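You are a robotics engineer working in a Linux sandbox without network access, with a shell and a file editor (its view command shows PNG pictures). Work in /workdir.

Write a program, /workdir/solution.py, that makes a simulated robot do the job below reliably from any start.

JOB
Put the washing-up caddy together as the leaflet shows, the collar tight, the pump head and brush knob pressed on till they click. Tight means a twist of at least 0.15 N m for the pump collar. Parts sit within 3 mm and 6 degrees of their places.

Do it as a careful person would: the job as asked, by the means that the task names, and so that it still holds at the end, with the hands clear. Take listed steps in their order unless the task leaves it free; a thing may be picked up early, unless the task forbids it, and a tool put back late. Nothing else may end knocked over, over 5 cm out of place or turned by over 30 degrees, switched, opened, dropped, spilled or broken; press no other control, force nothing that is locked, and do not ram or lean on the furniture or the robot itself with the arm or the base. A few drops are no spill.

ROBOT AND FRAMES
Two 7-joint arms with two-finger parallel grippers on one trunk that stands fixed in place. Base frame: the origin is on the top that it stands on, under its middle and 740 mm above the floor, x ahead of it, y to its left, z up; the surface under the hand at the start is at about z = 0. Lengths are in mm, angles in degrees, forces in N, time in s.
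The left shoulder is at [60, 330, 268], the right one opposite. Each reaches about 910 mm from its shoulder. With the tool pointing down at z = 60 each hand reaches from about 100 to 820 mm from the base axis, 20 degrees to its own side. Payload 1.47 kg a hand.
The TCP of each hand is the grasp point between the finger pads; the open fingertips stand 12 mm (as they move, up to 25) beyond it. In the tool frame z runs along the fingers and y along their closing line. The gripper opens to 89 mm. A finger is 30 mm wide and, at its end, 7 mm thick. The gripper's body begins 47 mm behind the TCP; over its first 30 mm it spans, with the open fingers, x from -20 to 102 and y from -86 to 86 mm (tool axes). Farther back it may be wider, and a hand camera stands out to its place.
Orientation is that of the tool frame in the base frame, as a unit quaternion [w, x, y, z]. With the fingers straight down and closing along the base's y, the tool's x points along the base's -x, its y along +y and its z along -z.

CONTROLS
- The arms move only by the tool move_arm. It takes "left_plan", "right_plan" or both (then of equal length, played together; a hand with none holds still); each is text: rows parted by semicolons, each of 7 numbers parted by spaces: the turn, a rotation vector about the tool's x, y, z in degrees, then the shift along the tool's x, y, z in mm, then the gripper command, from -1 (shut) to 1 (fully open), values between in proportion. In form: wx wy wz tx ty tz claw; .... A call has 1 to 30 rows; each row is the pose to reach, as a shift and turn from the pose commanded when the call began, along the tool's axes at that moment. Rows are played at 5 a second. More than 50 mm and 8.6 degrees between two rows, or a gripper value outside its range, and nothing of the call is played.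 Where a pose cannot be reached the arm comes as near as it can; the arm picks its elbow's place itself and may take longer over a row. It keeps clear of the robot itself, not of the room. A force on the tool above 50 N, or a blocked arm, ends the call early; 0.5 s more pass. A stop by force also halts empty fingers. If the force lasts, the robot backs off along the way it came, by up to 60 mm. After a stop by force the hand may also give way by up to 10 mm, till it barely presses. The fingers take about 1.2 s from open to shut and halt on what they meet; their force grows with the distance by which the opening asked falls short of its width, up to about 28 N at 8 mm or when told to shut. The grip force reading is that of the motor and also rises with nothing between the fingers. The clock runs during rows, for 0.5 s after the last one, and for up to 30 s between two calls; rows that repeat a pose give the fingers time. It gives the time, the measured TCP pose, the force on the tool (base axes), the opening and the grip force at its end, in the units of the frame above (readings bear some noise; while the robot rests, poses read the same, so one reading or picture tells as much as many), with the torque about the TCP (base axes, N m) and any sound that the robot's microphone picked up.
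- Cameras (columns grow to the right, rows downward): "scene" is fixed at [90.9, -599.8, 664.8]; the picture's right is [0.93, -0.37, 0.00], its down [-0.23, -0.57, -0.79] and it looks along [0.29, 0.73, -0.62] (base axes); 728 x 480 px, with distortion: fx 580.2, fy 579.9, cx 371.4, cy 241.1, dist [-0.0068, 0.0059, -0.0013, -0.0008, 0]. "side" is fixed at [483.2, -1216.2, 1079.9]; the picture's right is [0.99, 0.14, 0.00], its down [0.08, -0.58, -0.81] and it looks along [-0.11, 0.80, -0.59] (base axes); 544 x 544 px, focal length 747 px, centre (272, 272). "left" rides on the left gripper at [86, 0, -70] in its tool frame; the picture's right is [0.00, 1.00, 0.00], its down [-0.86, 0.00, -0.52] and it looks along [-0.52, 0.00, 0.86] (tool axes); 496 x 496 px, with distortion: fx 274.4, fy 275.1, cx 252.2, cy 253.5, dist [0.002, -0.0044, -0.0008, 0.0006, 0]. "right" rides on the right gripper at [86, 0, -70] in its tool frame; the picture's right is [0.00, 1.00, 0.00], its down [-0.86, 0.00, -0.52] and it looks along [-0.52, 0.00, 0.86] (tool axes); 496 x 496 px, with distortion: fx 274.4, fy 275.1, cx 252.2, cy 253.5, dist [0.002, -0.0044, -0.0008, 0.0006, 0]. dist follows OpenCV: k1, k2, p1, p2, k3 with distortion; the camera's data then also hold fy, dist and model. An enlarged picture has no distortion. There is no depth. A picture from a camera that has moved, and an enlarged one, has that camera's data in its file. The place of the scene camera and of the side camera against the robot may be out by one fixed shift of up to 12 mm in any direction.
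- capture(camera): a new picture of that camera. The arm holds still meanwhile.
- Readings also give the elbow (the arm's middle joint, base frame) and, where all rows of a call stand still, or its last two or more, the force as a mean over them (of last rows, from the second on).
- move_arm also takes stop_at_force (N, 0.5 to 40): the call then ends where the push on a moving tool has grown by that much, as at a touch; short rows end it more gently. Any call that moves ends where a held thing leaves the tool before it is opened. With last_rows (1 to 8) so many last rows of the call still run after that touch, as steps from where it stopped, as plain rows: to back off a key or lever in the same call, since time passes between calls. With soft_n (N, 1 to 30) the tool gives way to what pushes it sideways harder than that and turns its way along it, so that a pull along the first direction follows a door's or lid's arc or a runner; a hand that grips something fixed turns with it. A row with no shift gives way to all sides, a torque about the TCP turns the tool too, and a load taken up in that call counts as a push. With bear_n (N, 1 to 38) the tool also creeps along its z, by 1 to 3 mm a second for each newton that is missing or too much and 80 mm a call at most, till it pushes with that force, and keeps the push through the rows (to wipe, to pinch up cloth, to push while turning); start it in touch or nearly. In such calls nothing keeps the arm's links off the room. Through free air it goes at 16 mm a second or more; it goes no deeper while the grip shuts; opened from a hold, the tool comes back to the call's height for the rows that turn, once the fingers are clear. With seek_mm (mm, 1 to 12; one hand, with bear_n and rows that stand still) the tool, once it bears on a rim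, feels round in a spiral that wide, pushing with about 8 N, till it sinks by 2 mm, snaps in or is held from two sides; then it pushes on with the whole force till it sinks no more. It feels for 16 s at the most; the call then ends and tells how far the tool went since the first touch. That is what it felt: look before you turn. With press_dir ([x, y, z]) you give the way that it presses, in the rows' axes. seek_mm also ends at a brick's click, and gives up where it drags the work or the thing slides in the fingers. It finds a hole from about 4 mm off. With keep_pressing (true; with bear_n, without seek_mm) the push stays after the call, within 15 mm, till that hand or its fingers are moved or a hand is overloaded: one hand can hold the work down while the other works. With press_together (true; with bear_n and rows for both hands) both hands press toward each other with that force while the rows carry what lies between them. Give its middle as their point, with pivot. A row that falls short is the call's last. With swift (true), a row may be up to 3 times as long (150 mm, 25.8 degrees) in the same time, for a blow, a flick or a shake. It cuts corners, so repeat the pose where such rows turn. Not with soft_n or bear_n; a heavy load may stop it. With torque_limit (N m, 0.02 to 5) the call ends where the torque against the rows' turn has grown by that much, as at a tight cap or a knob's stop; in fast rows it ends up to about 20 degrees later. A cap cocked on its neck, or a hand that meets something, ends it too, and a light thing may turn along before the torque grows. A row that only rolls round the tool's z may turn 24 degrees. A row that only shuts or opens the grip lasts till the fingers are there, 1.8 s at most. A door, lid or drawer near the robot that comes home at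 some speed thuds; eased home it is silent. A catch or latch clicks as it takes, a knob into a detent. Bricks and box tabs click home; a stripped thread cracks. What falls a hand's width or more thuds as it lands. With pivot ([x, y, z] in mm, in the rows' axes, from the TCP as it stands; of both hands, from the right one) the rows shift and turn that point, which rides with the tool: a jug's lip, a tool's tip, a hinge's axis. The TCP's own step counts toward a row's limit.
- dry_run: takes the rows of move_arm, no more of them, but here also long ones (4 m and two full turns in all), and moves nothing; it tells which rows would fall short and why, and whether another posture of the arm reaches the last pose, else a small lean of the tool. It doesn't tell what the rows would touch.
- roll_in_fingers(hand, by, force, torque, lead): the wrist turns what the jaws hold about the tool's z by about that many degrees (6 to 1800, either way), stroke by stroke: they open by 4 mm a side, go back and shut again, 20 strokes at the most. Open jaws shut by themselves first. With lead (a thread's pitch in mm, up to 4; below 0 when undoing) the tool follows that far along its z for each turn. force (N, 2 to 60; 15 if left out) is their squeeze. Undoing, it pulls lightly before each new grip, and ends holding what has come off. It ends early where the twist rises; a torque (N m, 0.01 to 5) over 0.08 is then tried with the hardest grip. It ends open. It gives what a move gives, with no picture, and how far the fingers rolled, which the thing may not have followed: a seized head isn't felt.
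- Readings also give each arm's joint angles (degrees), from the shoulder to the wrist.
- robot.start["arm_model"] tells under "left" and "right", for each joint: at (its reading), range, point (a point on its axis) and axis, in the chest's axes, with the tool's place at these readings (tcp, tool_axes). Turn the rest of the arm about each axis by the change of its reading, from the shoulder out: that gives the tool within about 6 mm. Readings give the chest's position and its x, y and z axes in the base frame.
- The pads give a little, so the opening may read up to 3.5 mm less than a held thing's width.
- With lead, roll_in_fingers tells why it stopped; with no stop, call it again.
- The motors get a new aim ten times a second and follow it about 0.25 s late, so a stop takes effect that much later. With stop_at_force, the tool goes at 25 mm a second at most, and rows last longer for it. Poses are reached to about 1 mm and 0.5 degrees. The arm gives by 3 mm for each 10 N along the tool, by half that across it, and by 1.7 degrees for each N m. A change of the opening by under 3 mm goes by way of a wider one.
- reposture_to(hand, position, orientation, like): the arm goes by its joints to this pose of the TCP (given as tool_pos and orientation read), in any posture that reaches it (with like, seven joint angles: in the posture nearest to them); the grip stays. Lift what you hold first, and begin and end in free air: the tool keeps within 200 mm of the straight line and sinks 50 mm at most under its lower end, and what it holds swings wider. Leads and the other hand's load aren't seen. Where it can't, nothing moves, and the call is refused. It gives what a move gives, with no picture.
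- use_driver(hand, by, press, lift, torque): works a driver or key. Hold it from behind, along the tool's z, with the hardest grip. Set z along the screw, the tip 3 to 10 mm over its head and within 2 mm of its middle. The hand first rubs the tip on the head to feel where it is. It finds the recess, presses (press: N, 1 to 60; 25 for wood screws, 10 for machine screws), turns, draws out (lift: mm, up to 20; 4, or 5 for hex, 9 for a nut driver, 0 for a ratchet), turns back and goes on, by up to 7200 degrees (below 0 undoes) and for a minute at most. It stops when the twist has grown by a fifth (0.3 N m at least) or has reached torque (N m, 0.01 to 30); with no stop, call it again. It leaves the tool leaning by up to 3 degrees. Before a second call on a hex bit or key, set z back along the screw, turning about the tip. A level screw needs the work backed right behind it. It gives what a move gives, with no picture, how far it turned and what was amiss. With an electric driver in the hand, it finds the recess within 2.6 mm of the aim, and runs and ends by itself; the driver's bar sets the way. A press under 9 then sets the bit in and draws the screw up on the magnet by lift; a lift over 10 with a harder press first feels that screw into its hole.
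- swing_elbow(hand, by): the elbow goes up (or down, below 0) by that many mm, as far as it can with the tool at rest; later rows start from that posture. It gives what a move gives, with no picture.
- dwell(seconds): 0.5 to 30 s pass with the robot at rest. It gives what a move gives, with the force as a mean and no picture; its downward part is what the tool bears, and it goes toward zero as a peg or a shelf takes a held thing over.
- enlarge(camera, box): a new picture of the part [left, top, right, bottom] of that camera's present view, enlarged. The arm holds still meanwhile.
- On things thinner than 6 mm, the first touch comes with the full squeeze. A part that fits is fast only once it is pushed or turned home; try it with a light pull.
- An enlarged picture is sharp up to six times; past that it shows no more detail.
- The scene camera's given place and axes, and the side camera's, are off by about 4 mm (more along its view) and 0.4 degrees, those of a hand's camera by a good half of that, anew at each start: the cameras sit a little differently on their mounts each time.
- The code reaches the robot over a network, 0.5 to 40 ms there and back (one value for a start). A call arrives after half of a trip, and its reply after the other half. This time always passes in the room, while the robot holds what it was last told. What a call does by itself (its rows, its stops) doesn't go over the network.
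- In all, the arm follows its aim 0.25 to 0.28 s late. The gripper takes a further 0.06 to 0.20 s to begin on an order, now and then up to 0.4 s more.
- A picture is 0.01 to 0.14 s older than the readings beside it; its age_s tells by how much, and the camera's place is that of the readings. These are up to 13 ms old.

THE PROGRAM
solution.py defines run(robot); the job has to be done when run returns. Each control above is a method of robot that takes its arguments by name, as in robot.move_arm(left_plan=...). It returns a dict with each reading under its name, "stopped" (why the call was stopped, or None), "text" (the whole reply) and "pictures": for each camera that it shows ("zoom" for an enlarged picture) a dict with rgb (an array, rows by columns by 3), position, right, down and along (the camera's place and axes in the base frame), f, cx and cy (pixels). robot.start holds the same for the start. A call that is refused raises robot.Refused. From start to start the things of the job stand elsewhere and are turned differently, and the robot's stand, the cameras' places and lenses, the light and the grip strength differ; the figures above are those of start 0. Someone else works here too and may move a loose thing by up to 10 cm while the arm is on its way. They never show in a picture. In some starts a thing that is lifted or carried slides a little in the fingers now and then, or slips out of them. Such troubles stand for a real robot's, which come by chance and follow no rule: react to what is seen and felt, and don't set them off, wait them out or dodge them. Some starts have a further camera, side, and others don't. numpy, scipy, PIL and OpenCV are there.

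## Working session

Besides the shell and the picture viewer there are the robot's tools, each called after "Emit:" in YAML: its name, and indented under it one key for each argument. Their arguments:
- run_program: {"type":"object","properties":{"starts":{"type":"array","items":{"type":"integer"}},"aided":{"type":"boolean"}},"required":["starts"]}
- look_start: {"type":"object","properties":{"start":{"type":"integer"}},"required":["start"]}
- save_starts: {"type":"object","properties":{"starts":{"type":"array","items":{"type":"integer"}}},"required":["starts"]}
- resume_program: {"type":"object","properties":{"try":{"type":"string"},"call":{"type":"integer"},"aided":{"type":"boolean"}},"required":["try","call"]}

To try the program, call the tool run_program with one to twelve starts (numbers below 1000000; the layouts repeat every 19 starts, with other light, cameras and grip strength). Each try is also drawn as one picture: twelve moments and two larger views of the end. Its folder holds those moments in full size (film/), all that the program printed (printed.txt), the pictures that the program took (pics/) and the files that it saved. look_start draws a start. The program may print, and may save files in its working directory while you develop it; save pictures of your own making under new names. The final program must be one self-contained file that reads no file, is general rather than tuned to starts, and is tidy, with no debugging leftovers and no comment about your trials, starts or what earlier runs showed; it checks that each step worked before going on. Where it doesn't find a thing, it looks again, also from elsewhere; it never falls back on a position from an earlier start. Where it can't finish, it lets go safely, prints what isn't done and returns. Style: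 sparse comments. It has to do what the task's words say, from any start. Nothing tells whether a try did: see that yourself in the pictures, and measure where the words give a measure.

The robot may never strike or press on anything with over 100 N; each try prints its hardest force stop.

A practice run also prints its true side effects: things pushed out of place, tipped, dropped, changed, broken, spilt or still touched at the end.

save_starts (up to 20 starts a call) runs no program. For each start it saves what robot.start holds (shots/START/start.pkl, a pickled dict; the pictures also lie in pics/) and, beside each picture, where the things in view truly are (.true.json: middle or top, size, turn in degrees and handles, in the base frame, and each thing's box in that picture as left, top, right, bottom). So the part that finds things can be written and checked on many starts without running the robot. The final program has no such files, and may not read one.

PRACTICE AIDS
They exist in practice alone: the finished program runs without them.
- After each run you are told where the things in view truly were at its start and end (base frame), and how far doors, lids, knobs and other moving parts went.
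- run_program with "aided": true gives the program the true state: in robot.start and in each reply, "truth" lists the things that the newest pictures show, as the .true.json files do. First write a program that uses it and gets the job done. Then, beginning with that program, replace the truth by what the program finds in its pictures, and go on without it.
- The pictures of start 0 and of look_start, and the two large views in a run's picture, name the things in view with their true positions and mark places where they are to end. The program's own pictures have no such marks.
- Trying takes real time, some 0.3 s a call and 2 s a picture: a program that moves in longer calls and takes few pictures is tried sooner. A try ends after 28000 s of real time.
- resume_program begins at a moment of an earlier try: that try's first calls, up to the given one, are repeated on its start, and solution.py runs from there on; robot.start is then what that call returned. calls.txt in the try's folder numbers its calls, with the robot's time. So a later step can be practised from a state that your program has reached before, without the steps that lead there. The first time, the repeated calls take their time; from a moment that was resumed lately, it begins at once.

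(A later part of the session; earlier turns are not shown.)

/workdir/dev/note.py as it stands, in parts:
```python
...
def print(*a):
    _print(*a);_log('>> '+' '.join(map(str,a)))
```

Emit:
run_program:
  starts: [100,101,102,103,104,105]

```text
start 100: the program ran to its end; ended at 652 s after 326 calls; force stops 0; side effects: none; picture: runs/040_start100/film.png
truly, at the start (base frame, mm): caddy base middle [301.0, -26.0, 18.0], turned 120.0 degrees; square soap bottle middle [352.0, 273.0, 62.0], turned 58.0 degrees; soap pump middle [410.0, 180.0, 74.0], turned -90.0 degrees; sponge grate middle [281.0, -255.0, 40.0], turned -91.0 degrees; brush head middle [361.0, -216.0, 44.0], turned -91.0 degrees; cloth rail middle [426.0, -257.0, 67.0], turned -1.0 degrees; pump collar middle [275.0, 348.0, 9.0], turned -135.0 degrees; pump head middle [333.0, 137.0, 26.0], turned 0.0 degrees; brush knob middle [360.0, -296.0, 43.0], turned -91.0 degrees; pump packing middle [355.0, 220.0, 24.0], turned -90.0 degrees; rail packing middle [346.0, -256.0, 12.0], turned -91.0 degrees; leaflet middle [591.0, -8.0, 133.0], turned -87.0 degrees; yellow baby t-shirt middle [423.0, -479.0, 23.0], its own corners (two of the hem, then the upper outer ends) [[479.0, -528.0, 35.0], [327.0, -530.0, 2.0], [409.0, -384.0, 1.0], [498.0, -511.0, 27.0]], the middle of its top edge [490.0, -525.0, 2.0], 25% lying open; red baby t-shirt middle [423.0, 467.0, 20.0], its own corners (two of the hem, then the upper outer ends) [[379.0, 488.0, 1.0], [411.0, 484.0, 2.0], [361.0, 497.0, 3.0], [454.0, 413.0, 1.0]], the middle of its top edge [430.0, 536.0, 2.0], 28% lying open
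truly, at the end (base frame, mm): caddy base middle [301.0, -26.0, 18.0], turned 120.0 degrees; square soap bottle middle [349.0, -90.0, 59.0], turned 30.0 degrees; soap pump middle [349.0, -91.0, 77.0], turned -88.0 degrees; sponge grate middle [309.0, -22.0, 37.0], turned -60.0 degrees; brush head middle [269.0, 47.0, 43.0], turned -124.0 degrees; cloth rail middle [253.0, -19.0, 76.0], turned -150.0 degrees; pump collar middle [349.0, -90.0, 103.0], turned -103.0 degrees; pump head middle [344.0, -82.0, 136.0], turned 119.0 degrees; brush knob middle [269.0, 47.0, 73.0], turned -94.0 degrees; yellow baby t-shirt middle [423.0, -479.0, 23.0], its own corners (two of the hem, then the upper outer ends) [[479.0, -528.0, 35.0], [327.0, -530.0, 2.0], [409.0, -384.0, 1.0], [498.0, -511.0, 27.0]], the middle of its top edge [490.0, -525.0, 2.0], 25% lying open; red baby t-shirt middle [423.0, 467.0, 20.0], its own corners (two of the hem, then the upper outer ends) [[379.0, 488.0, 1.0], [411.0, 484.0, 2.0], [361.0, 497.0, 3.0], [454.0, 413.0, 1.0]], the middle of its top edge [430.0, 536.0, 2.0], 28% lying open; rail packing middle [346.0, -256.0, 12.0], turned -91.0 degrees
The caddy is put together.

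start 101: the program ran to its end; ended at 633 s after 319 calls; force stops 0; side effects: none; picture: runs/040_start101/film.png
truly, at the start (base frame, mm): caddy base middle [361.0, 84.0, 18.0], turned 94.0 degrees; square soap bottle middle [149.0, 424.0, 53.0], turned -67.0 degrees; soap pump middle [336.0, 289.0, 74.0], turned -98.0 degrees; sponge grate middle [197.0, -95.0, 40.0], turned -177.0 degrees; brush head middle [286.0, -120.0, 44.0], turned -21.0 degrees; cloth rail middle [355.0, -146.0, 67.0], turned 2.0 degrees; pump collar middle [183.0, 204.0, 9.0], turned 160.0 degrees; pump head middle [388.0, 249.0, 12.0], turned -167.0 degrees; brush knob middle [322.0, -204.0, 43.0], turned -77.0 degrees; pump packing middle [287.0, 336.0, 24.0], turned -98.0 degrees; leaflet middle [557.0, 65.0, 133.0], turned -90.0 degrees; rail packing middle [275.0, -150.0, 12.0], turned -88.0 degrees; red baby t-shirt middle [373.0, 567.0, 20.0], its own corners (two of the hem, then the upper outer ends) [[329.0, 588.0, 1.0], [361.0, 584.0, 2.0], [311.0, 597.0, 3.0], [403.0, 513.0, 1.0]], the middle of its top edge [380.0, 636.0, 2.0], 28% lying open; yellow baby t-shirt middle [373.0, -379.0, 23.0], its own corners (two of the hem, then the upper outer ends) [[429.0, -428.0, 35.0], [277.0, -430.0, 2.0], [359.0, -284.0, 1.0], [448.0, -411.0, 27.0]], the middle of its top edge [440.0, -425.0, 2.0], 25% lying open
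truly, at the end (base frame, mm): caddy base middle [361.0, 84.0, 18.0], turned 94.0 degrees; square soap bottle middle [376.0, 6.0, 59.0], turned 4.0 degrees; soap pump middle [376.0, 5.0, 77.0], turned -111.0 degrees; sponge grate middle [370.0, 85.0, 37.0], turned -86.0 degrees; brush head middle [365.0, 164.0, 43.0], turned -63.0 degrees; cloth rail middle [321.0, 112.0, 76.0], turned 4.0 degrees; pump collar middle [376.0, 6.0, 103.0], turned 167.0 degrees; pump head middle [375.0, 15.0, 137.0], turned 94.0 degrees; brush knob middle [365.0, 164.0, 73.0], turned -44.0 degrees; red baby t-shirt middle [373.0, 567.0, 20.0], its own corners (two of the hem, then the upper outer ends) [[329.0, 588.0, 1.0], [361.0, 584.0, 2.0], [311.0, 597.0, 3.0], [403.0, 513.0, 1.0]], the middle of its top edge [380.0, 636.0, 2.0], 28% lying open; yellow baby t-shirt middle [373.0, -379.0, 23.0], its own corners (two of the hem, then the upper outer ends) [[429.0, -428.0, 35.0], [277.0, -430.0, 2.0], [359.0, -284.0, 1.0], [448.0, -411.0, 27.0]], the middle of its top edge [440.0, -425.0, 2.0], 25% lying open; pump packing middle [287.0, 336.0, 24.0], turned -98.0 degrees
Trying again: the grate has shifted in the fingers
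The caddy is put together.

start 102: the program ran to its end; ended at 592 s after 297 calls; force stops 0; side effects: none; picture: runs/040_start102/film.png
truly, at the start (base frame, mm): caddy base middle [354.0, 26.0, 18.0], turned -106.0 degrees; square soap bottle middle [517.0, 332.0, 53.0], turned -41.0 degrees; soap pump middle [428.0, 233.0, 74.0], turned -86.0 degrees; sponge grate middle [243.0, -219.0, 40.0], turned -86.0 degrees; brush head middle [320.0, -173.0, 44.0], turned -86.0 degrees; cloth rail middle [388.0, -208.0, 67.0], turned 4.0 degrees; pump collar middle [361.0, 277.0, 23.0], turned -165.0 degrees; pump head middle [219.0, 334.0, 12.0], turned -177.0 degrees; brush knob middle [339.0, -237.0, 43.0], turned 39.0 degrees; leaflet middle [593.0, -79.0, 133.0], turned -90.0 degrees; rail packing middle [308.0, -214.0, 12.0], turned -86.0 degrees; pump packing middle [370.0, 269.0, 24.0], turned -86.0 degrees; yellow baby t-shirt middle [423.0, -429.0, 23.0], its own corners (two of the hem, then the upper outer ends) [[479.0, -478.0, 35.0], [327.0, -480.0, 2.0], [409.0, -334.0, 1.0], [498.0, -461.0, 27.0]], the middle of its top edge [490.0, -475.0, 2.0], 25% lying open
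truly, at the end (base frame, mm): caddy base middle [354.0, 26.0, 18.0], turned -106.0 degrees; square soap bottle middle [367.0, 105.0, 59.0], turned -16.0 degrees; soap pump middle [367.0, 105.0, 77.0], turned -88.0 degrees; sponge grate middle [346.0, 28.0, 37.0], turned 74.0 degrees; brush head middle [324.0, -48.0, 43.0], turned -40.0 degrees; cloth rail middle [381.0, -13.0, 76.0], turned -16.0 degrees; pump collar middle [367.0, 105.0, 103.0], turned 176.0 degrees; pump head middle [364.0, 96.0, 137.0], turned -107.0 degrees; brush knob middle [324.0, -48.0, 73.0], turned 37.0 degrees; red baby t-shirt middle [423.0, 517.0, 20.0], its own corners (two of the hem, then the upper outer ends) [[379.0, 538.0, 1.0], [411.0, 534.0, 2.0], [361.0, 547.0, 3.0], [453.0, 463.0, 1.0]], the middle of its top edge [430.0, 586.0, 2.0], 28% lying open; yellow baby t-shirt middle [423.0, -429.0, 23.0], its own corners (two of the hem, then the upper outer ends) [[479.0, -478.0, 35.0], [327.0, -480.0, 2.0], [409.0, -334.0, 1.0], [498.0, -461.0, 27.0]], the middle of its top edge [490.0, -475.0, 2.0], 25% lying open; pump packing middle [370.0, 269.0, 24.0], turned -86.0 degrees
The caddy is put together.

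start 103: the program ran to its end; ended at 757 s after 392 calls; force stops 0; side effects: none; picture: runs/040_start103/film.png
truly, at the start (base frame, mm): caddy base middle [209.0, -93.0, 18.0], turned -3.0 degrees; square soap bottle middle [212.0, 185.0, 48.0], turned -4.0 degrees; soap pump middle [431.0, 131.0, 74.0], turned -91.0 degrees; sponge grate middle [251.0, -307.0, 40.0], turned -97.0 degrees; brush head middle [335.0, -278.0, 44.0], turned -97.0 degrees; cloth rail middle [394.0, -325.0, 67.0], turned -7.0 degrees; pump collar middle [507.0, 276.0, 9.0], turned 41.0 degrees; pump head middle [451.0, -15.0, 12.0], turned -178.0 degrees; brush knob middle [313.0, -380.0, 43.0], turned 34.0 degrees; pump packing middle [376.0, 172.0, 24.0], turned -91.0 degrees; rail packing middle [315.0, -315.0, 12.0], turned -97.0 degrees; leaflet middle [603.0, -136.0, 133.0], turned -90.0 degrees; yellow baby t-shirt middle [423.0, -529.0, 23.0], its own corners (two of the hem, then the upper outer ends) [[479.0, -578.0, 35.0], [327.0, -580.0, 2.0], [409.0, -434.0, 1.0], [498.0, -561.0, 27.0]], the middle of its top edge [490.0, -575.0, 2.0], 25% lying open; red baby t-shirt middle [423.0, 417.0, 20.0], its own corners (two of the hem, then the upper outer ends) [[379.0, 438.0, 1.0], [411.0, 434.0, 2.0], [361.0, 447.0, 3.0], [454.0, 363.0, 1.0]], the middle of its top edge [430.0, 486.0, 2.0], 28% lying open
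truly, at the end (base frame, mm): caddy base middle [209.0, -93.0, 18.0], turned -3.0 degrees; square soap bottle middle [129.0, -98.0, 59.0], turned -3.0 degrees; soap pump middle [129.0, -98.0, 77.0], turned -149.0 degrees; sponge grate middle [209.0, -101.0, 37.0], turned 177.0 degrees; brush head middle [288.0, -107.0, 43.0], turned -99.0 degrees; cloth rail middle [241.0, -56.0, 76.0], turned 87.0 degrees; pump collar middle [129.0, -98.0, 103.0], turned -6.0 degrees; pump head middle [139.0, -98.0, 136.0], turned -2.0 degrees; brush knob middle [288.0, -107.0, 73.0], turned 30.0 degrees; yellow baby t-shirt middle [423.0, -529.0, 23.0], its own corners (two of the hem, then the upper outer ends) [[479.0, -578.0, 35.0], [327.0, -580.0, 2.0], [409.0, -434.0, 1.0], [498.0, -561.0, 27.0]], the middle of its top edge [490.0, -575.0, 2.0], 25% lying open; red baby t-shirt middle [423.0, 417.0, 20.0], its own corners (two of the hem, then the upper outer ends) [[379.0, 438.0, 1.0], [411.0, 434.0, 2.0], [361.0, 447.0, 3.0], [454.0, 363.0, 1.0]], the middle of its top edge [430.0, 486.0, 2.0], 28% lying open; rail packing middle [315.0, -315.0, 12.0], turned -97.0 degrees
The caddy is put together.

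start 104: the program ran to its end; ended at 579 s after 295 calls; force stops 0; side effects: none; picture: runs/040_start104/film.png
truly, at the start (base frame, mm): caddy base middle [275.0, -31.0, 18.0], turned -131.0 degrees; square soap bottle middle [195.0, 248.0, 48.0], turned 170.0 degrees; soap pump middle [394.0, 177.0, 74.0], turned -90.0 degrees; sponge grate middle [297.0, -279.0, 40.0], turned -93.0 degrees; brush head middle [340.0, -200.0, 44.0], turned -4.0 degrees; cloth rail middle [442.0, -262.0, 67.0], turned -2.0 degrees; pump collar middle [442.0, -18.0, 9.0], turned 158.0 degrees; pump head middle [385.0, 323.0, 12.0], turned 176.0 degrees; brush knob middle [372.0, -314.0, 43.0], turned -109.0 degrees; rail packing middle [362.0, -260.0, 12.0], turned -92.0 degrees; leaflet middle [595.0, -128.0, 133.0], turned -89.0 degrees; pump packing middle [338.0, 217.0, 24.0], turned -90.0 degrees; yellow baby t-shirt middle [423.0, -479.0, 23.0], its own corners (two of the hem, then the upper outer ends) [[479.0, -528.0, 35.0], [327.0, -530.0, 2.0], [409.0, -384.0, 1.0], [498.0, -511.0, 27.0]], the middle of its top edge [490.0, -525.0, 2.0], 25% lying open; red baby t-shirt middle [423.0, 467.0, 20.0], its own corners (two of the hem, then the upper outer ends) [[379.0, 488.0, 1.0], [411.0, 484.0, 2.0], [361.0, 497.0, 3.0], [454.0, 413.0, 1.0]], the middle of its top edge [430.0, 536.0, 2.0], 28% lying open
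truly, at the end (base frame, mm): caddy base middle [275.0, -31.0, 18.0], turned -131.0 degrees; square soap bottle middle [320.0, 36.0, 59.0], turned 139.0 degrees; soap pump middle [320.0, 36.0, 77.0], turned -87.0 degrees; sponge grate middle [268.0, -25.0, 37.0], turned 49.0 degrees; brush head middle [216.0, -86.0, 43.0], turned -32.0 degrees; cloth rail middle [283.0, -78.0, 76.0], turned 139.0 degrees; pump collar middle [320.0, 36.0, 103.0], turned 164.0 degrees; pump head middle [314.0, 29.0, 136.0], turned -131.0 degrees; brush knob middle [216.0, -86.0, 73.0], turned -104.0 degrees; yellow baby t-shirt middle [423.0, -479.0, 23.0], its own corners (two of the hem, then the upper outer ends) [[479.0, -528.0, 35.0], [327.0, -530.0, 2.0], [409.0, -384.0, 1.0], [498.0, -511.0, 27.0]], the middle of its top edge [490.0, -525.0, 2.0], 25% lying open; red baby t-shirt middle [423.0, 467.0, 20.0], its own corners (two of the hem, then the upper outer ends) [[379.0, 488.0, 1.0], [411.0, 484.0, 2.0], [361.0, 497.0, 3.0], [454.0, 413.0, 1.0]], the middle of its top edge [430.0, 536.0, 2.0], 28% lying open; rail packing middle [362.0, -259.0, 12.0], turned -92.0 degrees
The caddy is put together.

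start 105: the program ran to its end; ended at 618 s after 310 calls; force stops 0; side effects: none; picture: runs/040_start105/film.png
truly, at the start (base frame, mm): caddy base middle [232.0, 126.0, 18.0], turned 177.0 degrees; square soap bottle middle [532.0, 473.0, 26.0], turned 29.0 degrees; soap pump middle [402.0, 325.0, 74.0], turned -85.0 degrees; sponge grate middle [253.0, -148.0, 40.0], turned 92.0 degrees; brush head middle [336.0, -80.0, 44.0], turned -86.0 degrees; cloth rail middle [404.0, -116.0, 67.0], turned 4.0 degrees; pump collar middle [338.0, 308.0, 23.0], turned -177.0 degrees; pump head middle [390.0, 440.0, 26.0], turned 82.0 degrees; brush knob middle [342.0, -160.0, 43.0], turned -86.0 degrees; pump packing middle [344.0, 360.0, 24.0], turned -85.0 degrees; rail packing middle [324.0, -121.0, 12.0], turned -86.0 degrees; leaflet middle [584.0, 155.0, 133.0], turned -91.0 degrees; yellow baby t-shirt middle [423.0, -330.0, 23.0], its own corners (two of the hem, then the upper outer ends) [[479.0, -378.0, 35.0], [327.0, -380.0, 2.0], [409.0, -234.0, 1.0], [498.0, -361.0, 27.0]], the middle of its top edge [489.0, -375.0, 2.0], 25% lying open; red baby t-shirt middle [423.0, 617.0, 20.0], its own corners (two of the hem, then the upper outer ends) [[379.0, 638.0, 1.0], [411.0, 634.0, 2.0], [361.0, 647.0, 3.0], [454.0, 563.0, 1.0]], the middle of its top edge [431.0, 686.0, 2.0], 28% lying open
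truly, at the end (base frame, mm): caddy base middle [232.0, 126.0, 18.0], turned 177.0 degrees; square soap bottle middle [312.0, 130.0, 59.0], turned 87.0 degrees; soap pump middle [313.0, 130.0, 77.0], turned -82.0 degrees; sponge grate middle [233.0, 135.0, 37.0], turned 176.0 degrees; brush head middle [153.0, 140.0, 43.0], turned -118.0 degrees; cloth rail middle [201.0, 92.0, 76.0], turned 87.0 degrees; pump collar middle [312.0, 130.0, 103.0], turned -173.0 degrees; pump head middle [303.0, 131.0, 137.0], turned 175.0 degrees; brush knob middle [153.0, 140.0, 73.0], turned -45.0 degrees; red baby t-shirt middle [423.0, 617.0, 20.0], its own corners (two of the hem, then the upper outer ends) [[379.0, 638.0, 1.0], [411.0, 634.0, 2.0], [361.0, 647.0, 3.0], [454.0, 563.0, 1.0]], the middle of its top edge [431.0, 686.0, 2.0], 28% lying open; pump packing middle [344.0, 360.0, 24.0], turned -85.0 degrees; yellow baby t-shirt middle [423.0, -330.0, 23.0], its own corners (two of the hem, then the upper outer ends) [[479.0, -378.0, 35.0], [327.0, -380.0, 2.0], [409.0, -234.0, 1.0], [498.0, -361.0, 27.0]], the middle of its top edge [489.0, -375.0, 2.0], 25% lying open
Trying again: the fingers did not close on the part
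The caddy is put together.
```

```bash
cd /workdir && ls runs/040_start100 runs/040_start100/film && ls runs/040_start100/pics | tail -3 && cat dev/t39.py && grep -n -i -E "roll|snap" runs/040_start100/calls.txt | head; cat runs/040_start105/printed.txt | cut -c1-300 | head
```

```text
runs/040_start100:
calls.txt
film
film.png
pics
printed.txt
solution.py

runs/040_start100/film:
00_0s.png
01_26s.png
02_47s.png
03_71s.png
04_143s.png
05_172s.png
06_217s.png
07_257s.png
08_360s.png
09_467s.png
10_550s.png
11_652s.png
359_zoom.png
363_zoom.json
363_zoom.png
import pickle,glob,os,sys,re
for r in sorted(glob.glob('/workdir/runs/'+sys.argv[1])):
    ks=sorted(int(os.path.basename(f)[1:-4]) for f in glob.glob(r+'/s*.pkl'))
    out=[]
    for name in ('pump head','knob'):
        k=next((k for k in ks if pickle.load(open(f'{r}/s{k}.pkl','rb'))['things'][name].get('fast')),None)
        L=[l for l in open(r+'/notes.txt') if re.search(f'(take|lowered|pushed|verify|turned) {name}',l)]
        out.append(f'{name} fast@{k} '+' '.join(l.split()[3][0]+(re.search(r'd\[(.*?)\]',l)[1].split()[-1] if 'd[' in l else '') for l in L))
    print(os.path.basename(r),' | '.join(out))
163:163 360.0 s roll_in_fingers
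164:164 397.9 s roll_in_fingers
Trying again: the fingers did not close on the part
The caddy is put together.
```

View /workdir/runs/040_start103/film.png

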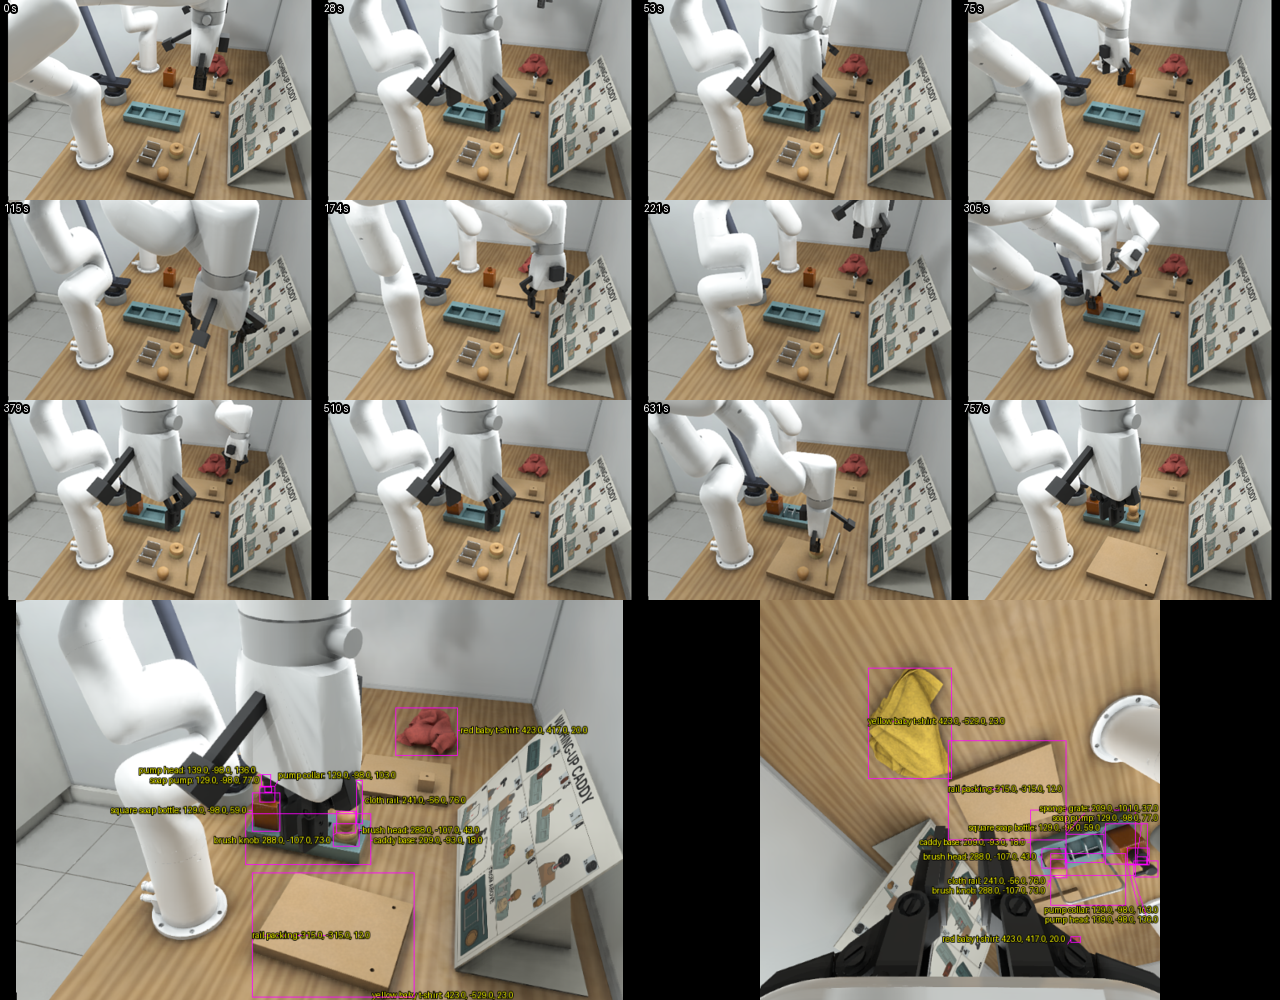

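```bash
cd /workdir && cat > dev/ends.txt <<'E'
# start: base x y yaw | bottle | pump | grate | brush | rail | collar | head | knob  (x y z yaw)
100 301 -26 120 | 349 -90 59 30 | 349 -91 77 0 | 309 -22 37 -60 | 269 47 43 0 | 253 -19 76 -150 | 349 -90 103 0 | 344 -82 136 119 | 269 47 73 0
101 361 84 94 | 376 6 59 4 | 376 5 77 0 | 370 85 37 -86 | 365 164 43 0 | 321 112 76 4 | 376 6 103 0 | 375 15 137 94 | 365 164 73 0
102 354 26 -106 | 367 105 59 -16 | 367 105 77 0 | 346 28 37 74 | 324 -48 43 0 | 381 -13 76 -16 | 367 105 103 0 | 364 96 137 -107 | 324 -48 73 0
103 209 -93 -3 | 129 -98 59 -3 | 129 -98 77 0 | 209 -101 37 177 | 288 -107 43 0 | 241 -56 76 87 | 129 -98 103 0 | 139 -98 136 -2 | 288 -107 73 0
104 275 -31 -131 | 320 36 59 139 | 320 36 77 0 | 268 -25 37 49 | 216 -86 43 0 | 283 -78 76 139 | 320 36 103 0 | 314 29 136 -131 | 216 -86 73 0
105 232 126 177 | 312 130 59 87 | 313 130 77 0 | 233 135 37 176 | 153 140 43 0 | 201 92 76 87 | 312 130 103 0 | 303 131 137 175 | 153 140 73 0
E
cat > dev/ends.py <<'E'
import numpy as np
P=[('bottle',-80,-9.3,59,0,90),('pump',-80,-9.3,77.25,0,0),('grate',0,-9.3,37.25,0,180),('brush',80,-9.3,43,0,0),('rail',30,37.7,75.4,90,180),('collar',-80,-9.3,103.5,0,0),('head',-70.65,-9.3,136.7,0,360),('knob',80,-9.3,72.5,0,0)]
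for l in open('/workdir/dev/ends.txt'):
    if l[0]=='#': continue
    g=[np.array(x.split(),float) for x in l.split('|')];n,bx,by,a=g[0];c,s=np.cos(np.radians(a)),np.sin(np.radians(a));o=[]
    for (name,x,y,z,yaw,per),v in zip(P,g[1:]):
        d=np.linalg.norm(v[:3]-[bx+c*x-s*y,by+s*x+c*y,z]);r=abs((v[3]-a-yaw+per/2)%per-per/2) if per else 0
        o.append((d,r,name))
    print(int(n),'worst %.1f mm (%s), %.0f deg (%s)'%(max(o)[0],max(o)[2],*max(o,key=lambda t:t[1])[1:]))
E
python dev/ends.py; cmp solution.py dev/final_a.py && echo same
```

```text
100 worst 1.1 mm (knob), 1 deg (head)
101 worst 1.3 mm (collar), 0 deg (bottle)
102 worst 1.2 mm (rail), 1 deg (head)
103 worst 1.4 mm (grate), 1 deg (head)
104 worst 1.0 mm (rail), 0 deg (bottle)
105 worst 2.4 mm (rail), 2 deg (head)
same
```

Emit:
run_program:
  starts: [106,107,108,109,110,111]

```text
start 106: the program ran to its end; ended at 680 s after 335 calls; force stops 0; side effects: none; picture: runs/041_start106/film.png
truly, at the start (base frame, mm): caddy base middle [236.0, -64.0, 18.0], turned -17.0 degrees; square soap bottle middle [306.0, 269.0, 62.0], turned 37.0 degrees; soap pump middle [385.0, 196.0, 74.0], turned -80.0 degrees; sponge grate middle [290.0, -266.0, 40.0], turned -86.0 degrees; brush head middle [367.0, -221.0, 44.0], turned -86.0 degrees; cloth rail middle [434.0, -256.0, 67.0], turned 4.0 degrees; pump collar middle [438.0, -4.0, 9.0], turned -179.0 degrees; pump head middle [363.0, 113.0, 9.0], turned -7.0 degrees; brush knob middle [372.0, -300.0, 43.0], turned -86.0 degrees; rail packing middle [355.0, -262.0, 12.0], turned -86.0 degrees; pump packing middle [324.0, 226.0, 24.0], turned -80.0 degrees; leaflet middle [610.0, -61.0, 133.0], turned -93.0 degrees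; yellow baby t-shirt middle [423.0, -479.0, 23.0], its own corners (two of the hem, then the upper outer ends) [[479.0, -528.0, 35.0], [327.0, -530.0, 2.0], [409.0, -384.0, 1.0], [498.0, -511.0, 27.0]], the middle of its top edge [490.0, -525.0, 2.0], 25% lying open
truly, at the end (base frame, mm): caddy base middle [236.0, -63.0, 18.0], turned -18.0 degrees; square soap bottle middle [157.0, -48.0, 59.0], turned 72.0 degrees; soap pump middle [158.0, -47.0, 77.0], turned -83.0 degrees; sponge grate middle [233.0, -72.0, 37.0], turned 163.0 degrees; brush head middle [309.0, -97.0, 43.0], turned -91.0 degrees; cloth rail middle [277.0, -36.0, 76.0], turned -108.0 degrees; pump collar middle [157.0, -48.0, 103.0], turned 36.0 degrees; pump head middle [167.0, -50.0, 136.0], turned -18.0 degrees; brush knob middle [309.0, -97.0, 73.0], turned -90.0 degrees; yellow baby t-shirt middle [423.0, -479.0, 23.0], its own corners (two of the hem, then the upper outer ends) [[479.0, -528.0, 35.0], [327.0, -530.0, 2.0], [409.0, -384.0, 1.0], [498.0, -511.0, 27.0]], the middle of its top edge [490.0, -525.0, 2.0], 25% lying open; red baby t-shirt middle [423.0, 467.0, 20.0], its own corners (two of the hem, then the upper outer ends) [[379.0, 488.0, 1.0], [411.0, 484.0, 2.0], [361.0, 497.0, 3.0], [454.0, 413.0, 1.0]], the middle of its top edge [430.0, 536.0, 2.0], 28% lying open; rail packing middle [354.0, -262.0, 12.0], turned -86.0 degrees
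Trying again: the pump head has shifted in the fingers
The caddy is put together.

start 107: the program ran to its end; ended at 2688 s after 1021 calls; force stops 0; side effects: none; picture: runs/041_start107/film.png
truly, at the start (base frame, mm): caddy base middle [216.0, -76.0, 18.0], turned -45.0 degrees; square soap bottle middle [135.0, 243.0, 26.0], turned -60.0 degrees; soap pump middle [351.0, 133.0, 74.0], turned -92.0 degrees; sponge grate middle [231.0, -349.0, 40.0], turned 90.0 degrees; brush head middle [305.0, -276.0, 44.0], turned -88.0 degrees; cloth rail middle [371.0, -313.0, 67.0], turned 2.0 degrees; pump collar middle [230.0, 97.0, 23.0], turned -107.0 degrees; pump head middle [278.0, 305.0, 12.0], turned 97.0 degrees; brush knob middle [334.0, -358.0, 43.0], turned -76.0 degrees; leaflet middle [540.0, -129.0, 133.0], turned -93.0 degrees; yellow baby t-shirt middle [373.0, -529.0, 23.0], its own corners (two of the hem, then the upper outer ends) [[429.0, -578.0, 35.0], [277.0, -580.0, 2.0], [359.0, -434.0, 1.0], [448.0, -561.0, 27.0]], the middle of its top edge [440.0, -575.0, 2.0], 25% lying open; pump packing middle [297.0, 174.0, 24.0], turned -92.0 degrees; rail packing middle [291.0, -316.0, 12.0], turned -88.0 degrees
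truly, at the end (base frame, mm): caddy base middle [215.0, -76.0, 18.0], turned -45.0 degrees; square soap bottle middle [153.0, -26.0, 59.0], turned -45.0 degrees; soap pump middle [153.0, -26.0, 77.0], turned -128.0 degrees; sponge grate middle [203.0, -76.0, 45.0], turned 135.0 degrees; brush head middle [265.0, -139.0, 43.0], turned -88.0 degrees; cloth rail middle [265.0, -69.0, 76.0], turned 45.0 degrees; pump collar middle [153.0, -26.0, 103.0], turned -178.0 degrees; pump head middle [160.0, -33.0, 137.0], turned -46.0 degrees; brush knob middle [265.0, -139.0, 73.0], turned -77.0 degrees; yellow baby t-shirt middle [373.0, -529.0, 23.0], its own corners (two of the hem, then the upper outer ends) [[429.0, -578.0, 35.0], [277.0, -580.0, 2.0], [359.0, -434.0, 1.0], [448.0, -561.0, 27.0]], the middle of its top edge [440.0, -575.0, 2.0], 25% lying open; red baby t-shirt middle [373.0, 417.0, 20.0], its own corners (two of the hem, then the upper outer ends) [[329.0, 438.0, 1.0], [361.0, 434.0, 2.0], [311.0, 447.0, 3.0], [404.0, 363.0, 1.0]], the middle of its top edge [380.0, 486.0, 2.0], 28% lying open; rail packing middle [291.0, -316.0, 12.0], turned -88.0 degrees
Trying again: the left arm finds no way to its work
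Trying again: the grate does not go in
Trying again: the pump head is not in its seat
Trying again: there is no way to grasp the pump head
Trying again: there is no way to grasp the pump head
Trying again: there is no way to grasp the pump head
Trying again: there is no way to grasp the pump head
The caddy is put together.

start 108: the program ran to its end; ended at 558 s after 282 calls; force stops 0; side effects: none; picture: runs/041_start108/film.png
truly, at the start (base frame, mm): caddy base middle [393.0, 40.0, 18.0], turned -117.0 degrees; square soap bottle middle [230.0, 95.0, 48.0], turned -92.0 degrees; soap pump middle [407.0, 240.0, 74.0], turned -93.0 degrees; sponge grate middle [288.0, -260.0, 40.0], turned 175.0 degrees; brush head middle [371.0, -178.0, 44.0], turned -97.0 degrees; cloth rail middle [431.0, -225.0, 67.0], turned -7.0 degrees; pump collar middle [351.0, 297.0, 23.0], turned 126.0 degrees; pump head middle [311.0, 379.0, 12.0], turned -99.0 degrees; brush knob middle [362.0, -257.0, 43.0], turned -97.0 degrees; rail packing middle [352.0, -215.0, 12.0], turned -97.0 degrees; pump packing middle [354.0, 283.0, 24.0], turned -93.0 degrees; leaflet middle [608.0, 24.0, 133.0], turned -90.0 degrees; yellow baby t-shirt middle [423.0, -429.0, 23.0], its own corners (two of the hem, then the upper outer ends) [[479.0, -478.0, 35.0], [327.0, -480.0, 2.0], [409.0, -334.0, 1.0], [498.0, -461.0, 27.0]], the middle of its top edge [490.0, -475.0, 2.0], 25% lying open
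truly, at the end (base frame, mm): caddy base middle [393.0, 40.0, 18.0], turned -117.0 degrees; square soap bottle middle [422.0, 115.0, 59.0], turned -117.0 degrees; soap pump middle [422.0, 115.0, 77.0], turned -98.0 degrees; sponge grate middle [385.0, 43.0, 37.0], turned -117.0 degrees; brush head middle [348.0, -27.0, 43.0], turned -49.0 degrees; cloth rail middle [413.0, -4.0, 76.0], turned -27.0 degrees; pump collar middle [422.0, 115.0, 103.0], turned -9.0 degrees; pump head middle [417.0, 106.0, 136.0], turned -118.0 degrees; brush knob middle [348.0, -27.0, 73.0], turned -93.0 degrees; red baby t-shirt middle [423.0, 517.0, 20.0], its own corners (two of the hem, then the upper outer ends) [[379.0, 538.0, 1.0], [411.0, 534.0, 2.0], [361.0, 547.0, 3.0], [453.0, 463.0, 1.0]], the middle of its top edge [430.0, 586.0, 2.0], 28% lying open; yellow baby t-shirt middle [423.0, -429.0, 23.0], its own corners (two of the hem, then the upper outer ends) [[479.0, -478.0, 35.0], [327.0, -480.0, 2.0], [409.0, -334.0, 1.0], [498.0, -461.0, 27.0]], the middle of its top edge [490.0, -475.0, 2.0], 25% lying open; pump packing middle [354.0, 283.0, 24.0], turned -93.0 degrees
The caddy is put together.

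start 109: the program ran to its end; ended at 556 s after 290 calls; force stops 0; side effects: none; picture: runs/041_start109/film.png
truly, at the start (base frame, mm): caddy base middle [337.0, 73.0, 18.0], turned -87.0 degrees; square soap bottle middle [455.0, 81.0, 48.0], turned 167.0 degrees; soap pump middle [425.0, 278.0, 74.0], turned -86.0 degrees; sponge grate middle [273.0, -170.0, 40.0], turned -92.0 degrees; brush head middle [354.0, -134.0, 44.0], turned -92.0 degrees; cloth rail middle [418.0, -176.0, 67.0], turned -2.0 degrees; pump collar middle [235.0, 13.0, 9.0], turned 103.0 degrees; pump head middle [219.0, 243.0, 12.0], turned -112.0 degrees; brush knob middle [351.0, -214.0, 43.0], turned -92.0 degrees; rail packing middle [338.0, -173.0, 12.0], turned -92.0 degrees; yellow baby t-shirt middle [423.0, -379.0, 23.0], its own corners (two of the hem, then the upper outer ends) [[479.0, -428.0, 35.0], [327.0, -430.0, 2.0], [409.0, -284.0, 1.0], [498.0, -411.0, 27.0]], the middle of its top edge [490.0, -425.0, 2.0], 25% lying open; leaflet middle [609.0, 46.0, 133.0], turned -90.0 degrees; pump packing middle [367.0, 314.0, 24.0], turned -86.0 degrees
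truly, at the end (base frame, mm): caddy base middle [337.0, 73.0, 18.0], turned -87.0 degrees; square soap bottle middle [325.0, 152.0, 59.0], turned 93.0 degrees; soap pump middle [324.0, 152.0, 77.0], turned -82.0 degrees; sponge grate middle [328.0, 72.0, 37.0], turned -87.0 degrees; brush head middle [333.0, -7.0, 43.0], turned -134.0 degrees; cloth rail middle [375.0, 46.0, 76.0], turned 3.0 degrees; pump collar middle [325.0, 152.0, 103.0], turned 89.0 degrees; pump head middle [325.0, 143.0, 137.0], turned -85.0 degrees; brush knob middle [333.0, -7.0, 73.0], turned -88.0 degrees; red baby t-shirt middle [423.0, 567.0, 20.0], its own corners (two of the hem, then the upper outer ends) [[379.0, 588.0, 1.0], [411.0, 584.0, 2.0], [361.0, 597.0, 3.0], [453.0, 513.0, 1.0]], the middle of its top edge [430.0, 636.0, 2.0], 28% lying open; yellow baby t-shirt middle [423.0, -379.0, 23.0], its own corners (two of the hem, then the upper outer ends) [[479.0, -428.0, 35.0], [327.0, -430.0, 2.0], [409.0, -284.0, 1.0], [498.0, -411.0, 27.0]], the middle of its top edge [490.0, -425.0, 2.0], 25% lying open; pump packing middle [368.0, 314.0, 24.0], turned -86.0 degrees
The caddy is put together.

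start 110: the program ran to its end; ended at 603 s after 299 calls; force stops 0; side effects: none; picture: runs/041_start110/film.png
truly, at the start (base frame, mm): caddy base middle [234.0, 3.0, 18.0], turned 18.0 degrees; square soap bottle middle [307.0, 293.0, 62.0], turned 162.0 degrees; soap pump middle [360.0, 230.0, 74.0], turned -90.0 degrees; sponge grate middle [229.0, -193.0, 40.0], turned -98.0 degrees; brush head middle [314.0, -166.0, 44.0], turned -98.0 degrees; cloth rail middle [373.0, -215.0, 67.0], turned -8.0 degrees; pump collar middle [157.0, 195.0, 9.0], turned 81.0 degrees; pump head middle [301.0, 198.0, 26.0], turned -79.0 degrees; brush knob middle [318.0, -255.0, 43.0], turned -103.0 degrees; leaflet middle [545.0, 40.0, 133.0], turned -86.0 degrees; pump packing middle [305.0, 270.0, 24.0], turned -90.0 degrees; rail packing middle [294.0, -203.0, 12.0], turned -98.0 degrees; yellow baby t-shirt middle [373.0, -429.0, 23.0], its own corners (two of the hem, then the upper outer ends) [[429.0, -478.0, 35.0], [277.0, -480.0, 2.0], [359.0, -334.0, 1.0], [448.0, -461.0, 27.0]], the middle of its top edge [440.0, -475.0, 2.0], 25% lying open; red baby t-shirt middle [373.0, 517.0, 20.0], its own corners (two of the hem, then the upper outer ends) [[329.0, 538.0, 1.0], [361.0, 534.0, 2.0], [311.0, 547.0, 3.0], [403.0, 463.0, 1.0]], the middle of its top edge [380.0, 586.0, 2.0], 28% lying open
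truly, at the end (base frame, mm): caddy base middle [234.0, 3.0, 18.0], turned 18.0 degrees; square soap bottle middle [160.0, -31.0, 59.0], turned -162.0 degrees; soap pump middle [161.0, -32.0, 77.0], turned -101.0 degrees; sponge grate middle [236.0, -6.0, 37.0], turned -162.0 degrees; brush head middle [313.0, 19.0, 43.0], turned -79.0 degrees; cloth rail middle [251.0, 48.0, 76.0], turned -72.0 degrees; pump collar middle [160.0, -31.0, 103.0], turned 80.0 degrees; pump head middle [170.0, -29.0, 136.0], turned 18.0 degrees; brush knob middle [313.0, 19.0, 73.0], turned -99.0 degrees; red baby t-shirt middle [373.0, 517.0, 20.0], its own corners (two of the hem, then the upper outer ends) [[329.0, 538.0, 1.0], [361.0, 534.0, 2.0], [311.0, 547.0, 3.0], [403.0, 463.0, 1.0]], the middle of its top edge [380.0, 586.0, 2.0], 28% lying open; yellow baby t-shirt middle [373.0, -429.0, 23.0], its own corners (two of the hem, then the upper outer ends) [[429.0, -478.0, 35.0], [277.0, -480.0, 2.0], [359.0, -334.0, 1.0], [448.0, -461.0, 27.0]], the middle of its top edge [440.0, -475.0, 2.0], 25% lying open; pump packing middle [305.0, 269.0, 24.0], turned -90.0 degrees
The caddy is put together.

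start 111: the program ran to its end; ended at 607 s after 313 calls; force stops 0; side effects: none; picture: runs/041_start111/film.png
truly, at the start (base frame, mm): caddy base middle [347.0, 91.0, 18.0], turned 14.0 degrees; square soap bottle middle [157.0, 408.0, 26.0], turned -11.0 degrees; soap pump middle [410.0, 330.0, 74.0], turned -90.0 degrees; sponge grate middle [255.0, -102.0, 40.0], turned -96.0 degrees; brush head middle [338.0, -71.0, 44.0], turned -96.0 degrees; cloth rail middle [399.0, -117.0, 67.0], turned -6.0 degrees; pump collar middle [335.0, 247.0, 9.0], turned -74.0 degrees; pump head middle [336.0, 401.0, 26.0], turned -90.0 degrees; brush knob middle [334.0, -178.0, 43.0], turned 15.0 degrees; pump packing middle [355.0, 370.0, 24.0], turned -90.0 degrees; leaflet middle [596.0, 97.0, 133.0], turned -88.0 degrees; rail packing middle [319.0, -109.0, 12.0], turned -96.0 degrees; yellow baby t-shirt middle [423.0, -330.0, 23.0], its own corners (two of the hem, then the upper outer ends) [[479.0, -378.0, 35.0], [327.0, -380.0, 2.0], [409.0, -234.0, 1.0], [498.0, -361.0, 27.0]], the middle of its top edge [489.0, -375.0, 2.0], 25% lying open; red baby t-shirt middle [423.0, 617.0, 20.0], its own corners (two of the hem, then the upper outer ends) [[379.0, 638.0, 1.0], [411.0, 634.0, 2.0], [361.0, 647.0, 3.0], [454.0, 563.0, 1.0]], the middle of its top edge [431.0, 686.0, 2.0], 28% lying open
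truly, at the end (base frame, mm): caddy base middle [347.0, 91.0, 18.0], turned 14.0 degrees; square soap bottle middle [271.0, 62.0, 59.0], turned -76.0 degrees; soap pump middle [272.0, 62.0, 77.0], turned -150.0 degrees; sponge grate middle [348.0, 81.0, 37.0], turned -166.0 degrees; brush head middle [427.0, 101.0, 43.0], turned -94.0 degrees; cloth rail middle [367.0, 133.0, 76.0], turned 104.0 degrees; pump collar middle [271.0, 62.0, 103.0], turned -138.0 degrees; pump head middle [281.0, 64.0, 136.0], turned 15.0 degrees; brush knob middle [427.0, 101.0, 73.0], turned 14.0 degrees; red baby t-shirt middle [423.0, 617.0, 20.0], its own corners (two of the hem, then the upper outer ends) [[379.0, 638.0, 1.0], [411.0, 634.0, 2.0], [361.0, 647.0, 3.0], [454.0, 563.0, 1.0]], the middle of its top edge [431.0, 686.0, 2.0], 28% lying open; pump packing middle [355.0, 370.0, 24.0], turned -90.0 degrees; yellow baby t-shirt middle [423.0, -330.0, 23.0], its own corners (two of the hem, then the upper outer ends) [[479.0, -378.0, 35.0], [327.0, -380.0, 2.0], [409.0, -234.0, 1.0], [498.0, -361.0, 27.0]], the middle of its top edge [489.0, -375.0, 2.0], 25% lying open
The caddy is put together.
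```

```bash
cd /workdir && cat >> dev/ends.txt <<'E'
106 236 -63 -18 | 157 -48 59 72 | 158 -47 77 0 | 233 -72 37 163 | 309 -97 43 0 | 277 -36 76 -108 | 157 -48 103 0 | 167 -50 136 -18 | 309 -97 73 0
107 215 -76 -45 | 153 -26 59 -45 | 153 -26 77 0 | 203 -76 45 135 | 265 -139 43 0 | 265 -69 76 45 | 153 -26 103 0 | 160 -33 137 -46 | 265 -139 73 0
108 393 40 -117 | 422 115 59 -117 | 422 115 77 0 | 385 43 37 -117 | 348 -27 43 0 | 413 -4 76 -27 | 422 115 103 0 | 417 106 136 -118 | 348 -27 73 0
109 337 73 -87 | 325 152 59 93 | 324 152 77 0 | 328 72 37 -87 | 333 -7 43 0 | 375 46 76 3 | 325 152 103 0 | 325 143 137 -85 | 333 -7 73 0
110 234 3 18 | 160 -31 59 -162 | 161 -32 77 0 | 236 -6 37 -162 | 313 19 43 0 | 251 48 76 -72 | 160 -31 103 0 | 170 -29 136 18 | 313 19 73 0
111 347 91 14 | 271 62 59 -76 | 272 62 77 0 | 348 81 37 -166 | 427 101 43 0 | 367 133 76 104 | 271 62 103 0 | 281 64 136 15 | 427 101 73 0
E
python dev/ends.py | tail -6; python - <<'E'
import itertools
L=[l.split() for l in open('/workdir/runs/041_start107/calls.txt')]
out=[]
for k,g in itertools.groupby(L,key=lambda l:l[3]):
    g=list(g);out.append(f"{g[0][0]}@{float(g[0][1]):.0f}:{k[:3]}{len(g)}")
print(' '.join(out[:330]))
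E
ls runs/041_start107/pics | wc -l; ls runs/041_start107/pics | grep png | tr '\n' ' ' | sed 's/_zoom.png//g' | cut -c1-1500
```

```text
106 worst 1.3 mm (head), 1 deg (grate)
107 worst 11.5 mm (grate), 1 deg (head)
108 worst 1.4 mm (head), 1 deg (head)
109 worst 1.7 mm (rail), 2 deg (head)
110 worst 1.5 mm (head), 0 deg (bottle)
111 worst 1.9 mm (rail), 1 deg (head)
1@1:mov2 3@4:rep5 8@12:enl2 10@14:rep1 11@14:enl2 13@16:rep3 16@21:enl2 18@24:rep3 21@28:enl2 23@30:rep1 24@30:enl2 26@32:rep3 29@37:enl2 31@43:rep4 35@49:enl1 36@52:rep2 38@54:enl1 39@55:rep2 41@58:enl1 42@60:rep5 47@66:enl1 48@68:rep2 50@70:enl1 51@72:rep2 53@74:enl1 54@89:rep5 59@97:enl1 60@99:rep2 62@101:enl1 63@132:rep1 64@132:enl1 65@134:rep3 68@137:enl1 69@168:mov1 70@170:rep2 72@171:enl1 73@173:mov4 77@180:rep3 80@185:mov1 81@187:rep3 84@191:enl2 86@193:mov5 91@202:rep5 96@210:mov2 98@213:rep2 100@215:enl2 102@216:mov4 106@224:enl2 108@227:rep3 111@232:mov1 112@234:rep1 113@234:enl1 114@236:mov4 118@243:rep1 119@244:mov2 121@248:rep1 122@248:enl2 124@250:mov4 128@260:enl2 130@265:rep1 131@266:mov1 132@267:rep1 133@267:enl1 134@269:mov4 138@276:rep2 140@278:mov1 141@279:rep1 142@280:enl2 144@281:mov4 148@289:enl2 150@292:rep1 151@294:mov1 152@294:rep1 153@294:enl1 154@296:mov3 157@341:rol2 159@389:mov2 161@393:rep4 165@398:enl1 166@401:rep1 167@401:enl1 168@408:mov1 169@409:rep2 171@411:enl1 172@412:mov4 176@422:rep8 184@434:mov1 185@435:rep13 198@453:enl2 200@455:mov5 205@466:rep9 214@484:mov2 216@488:rep2 218@489:enl2 220@491:mov5 225@499:enl2 227@503:rep5 232@512:mov1 233@515:rep2 235@517:enl1 236@518:mov4 240@525:rep1 241@530:mov2 243@534:rep1 244@534:enl2 246@536:mov17 263@554:enl2 265@556:mov1 266@558:rep2 268@564:mov1 269@566:rep1 270@566:enl2 272@568:mov1 273@570:rep2 275@576:mov1 276@579:rep1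 277@579:enl2 279@581:mov17 296@599:enl2 298@601:mov17 315@619:enl2 317@621:mov17 334@642:rep3 337@648:mov4 341@655:rep1 342@655:enl1 343@657:rep2 345@659:enl1 346@662:rep1 347@662:enl1 348@664:rep3 351@667:enl1 352@682:mov1 353@684:rep2 355@687:enl1 356@688:mov4 360@695:rep3 363@703:mov1 364@706:rep4 368@710:enl2 370@712:mov17 387@735:enl2 389@736:rep7 396@748:enl1 397@749:rep2 399@751:enl1 400@753:mov1 401@755:rep1 402@755:enl1 403@756:mov4 407@764:rep1 408@765:mov1 409@768:rep4 413@773:enl2 415@775:mov1 416@777:rep5 421@785:mov1 422@788:rep5 427@795:enl2 429@797:mov4 433@803:enl2 435@806:rep4 439@814:mov1 440@815:rep2 442@817:enl1 443@818:mov4 447@826:rep1 448@827:mov1 449@829:rep4 453@834:enl2 455@836:mov4 459@842:enl2 461@845:rep3 464@850:mov1 465@851:rep1 466@851:enl1 467@853:mov4 471@859:rep2 473@862:mov1 474@864:rep2 476@865:enl2 478@867:mov5 483@876:enl2 485@880:rep3 488@884:enl1 489@886:rep2 491@888:enl1 492@891:rep1 493@891:enl1 494@893:rep2 496@895:enl1 497@900:rep1 498@900:enl1 499@903:rep2 501@905:enl1 502@937:rep1 503@937:enl1 504@940:rep2 506@942:enl1 507@948:rep2 509@951:enl1 510@953:rep2 512@955:enl1 513@986:rep1 514@986:enl1 515@988:rep2 517@990:enl1 518@1023:rep2 520@1025:enl1 521@1028:rep2 523@1030:enl1 524@1043:rep2 526@1046:enl1 527@1048:rep2 529@1051:enl1 530@1083:rep4 534@1089:enl2 536@1091:rep2 538@1093:enl2 540@1095:rep2 542@1097:enl2 544@1099:rep1 545@1099:enl2 547@1100:rep3 550@1103:enl2 552@1106:rep3 555@1109:enl2 557@1111:rep2 559@1113:enl2 561@1114:rep2 563@1116:enl2 565@1118:rep1 566@1118:enl2 568@1120:rep3 571@1123:enl2 573@1151:rep4 577@1154:enl1 578@1157:rep2 580@1160:enl1 581@1192:rep2 583@1194:enl1 584@1197:rep2 586@1199:enl1 587@1232:rep2 589@1234:enl1 590@1236:rep2 592@1239:enl1 593@1271:rep4 597@1277:enl2 599@1279:rep1 600@1279:enl2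 602@1282:rep3 605@1287:enl2 607@1290:rep3 610@1293:enl2 612@1295:rep1 613@1295:enl2 615@1298:rep3 618@1302:enl2 620@1318:rep2 622@1320:enl1 623@1322:rep2 625@1324:enl1 626@1356:rep2 628@1359:enl1 629@1361:rep2 631@1363:enl1 632@1394:rep1 633@1394:enl1 634@1396:rep4 638@1401:enl1 639@1418:rep3 642@1422:enl1 643@1425:rep2 645@1426:enl1 646@1456:rep2 648@1459:enl1 649@1461:rep2 651@1463:enl1 652@1469:rep1 653@1469:enl1 654@1471:rep4 658@1476:enl1 659@1495:rep4 663@1500:enl1 664@1501:rep4 668@1506:enl1 669@1538:rep4 673@1544:enl1 674@1547:rep2 676@1549:enl1 677@1580:rep1 678@1580:enl1 679@1582:rep2 681@1584:enl1 682@1592:rep2 684@1594:enl1 685@1596:rep1 686@1596:enl1 687@1629:rep1 688@1629:enl1 689@1632:rep2 691@1634:enl1 692@1667:rep1 693@1667:enl1 694@1669:rep4 698@1673:enl1 699@1704:rep5 704@1710:enl1 705@1712:rep2 707@1714:enl1 708@1726:rep3 711@1730:enl2 713@1732:rep2 715@1734:enl2 717@1736:rep2 719@1737:enl2 721@1739:rep1 722@1739:enl2 724@1741:rep3 727@1744:enl2 729@1745:rep3 732@1749:enl2 734@1751:rep2 736@1753:enl2 738@1755:rep2 740@1757:enl2 742@1759:rep1 743@1759:enl2 745@1760:rep3
558
000_left.png 000_right.png 000_scene.png 000_side.png 010 011 013 014 019 020 025 026 029 030 035 036 043 046 050 057 061 065 073 077 080 084 089 1001 1005 1009 1012 1017 1019 1021 1023 1027 1034 103 1044 1045 104 1063 1064 1070 1071 1080 1083 121 122 128 129 135 146 147 152 153 158 168 169 174 175 180 194 196 201 238 239 260 261 267 268 278 287 288 307 308 315 316 322 323 342 343 361 362 389 392 395 399 403 417 418 436 437 446 449 452 463 464 478 479 484 485 493 505 506 511 512 518 529 530 536 537 541 544 546 549 551 554 557 560 563 566 568 572 575 578 582 585 590 591 594 595 598 599 602 603 607 608 612 613 616 617 620 621 623 624 628 629 634 638 641 644 648 651 656 657 659 660 664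 665 669 670 672 673 678 679 682 685 688 691 694 699 703 706 709 712 715 720 725 730 735 739 741 744 747 749 752 755 757 762 768 771 776 777 780 781 784 785 787 788 792 793 797 798 801 802 805 806 808 809 813 814 819 825 832 835 838 842 844 847 850 854 857 860 862 864 868 871 873 875 877 881 883 886 889 892 897 898 901 902 905 906 908 909 913 914 918 919 922 923 926 927 929 930 934 935 938 941 944 947 949 952 955 959 964 965 967 968 972 973 977 978 981 982 986 987 990 994 998 
```

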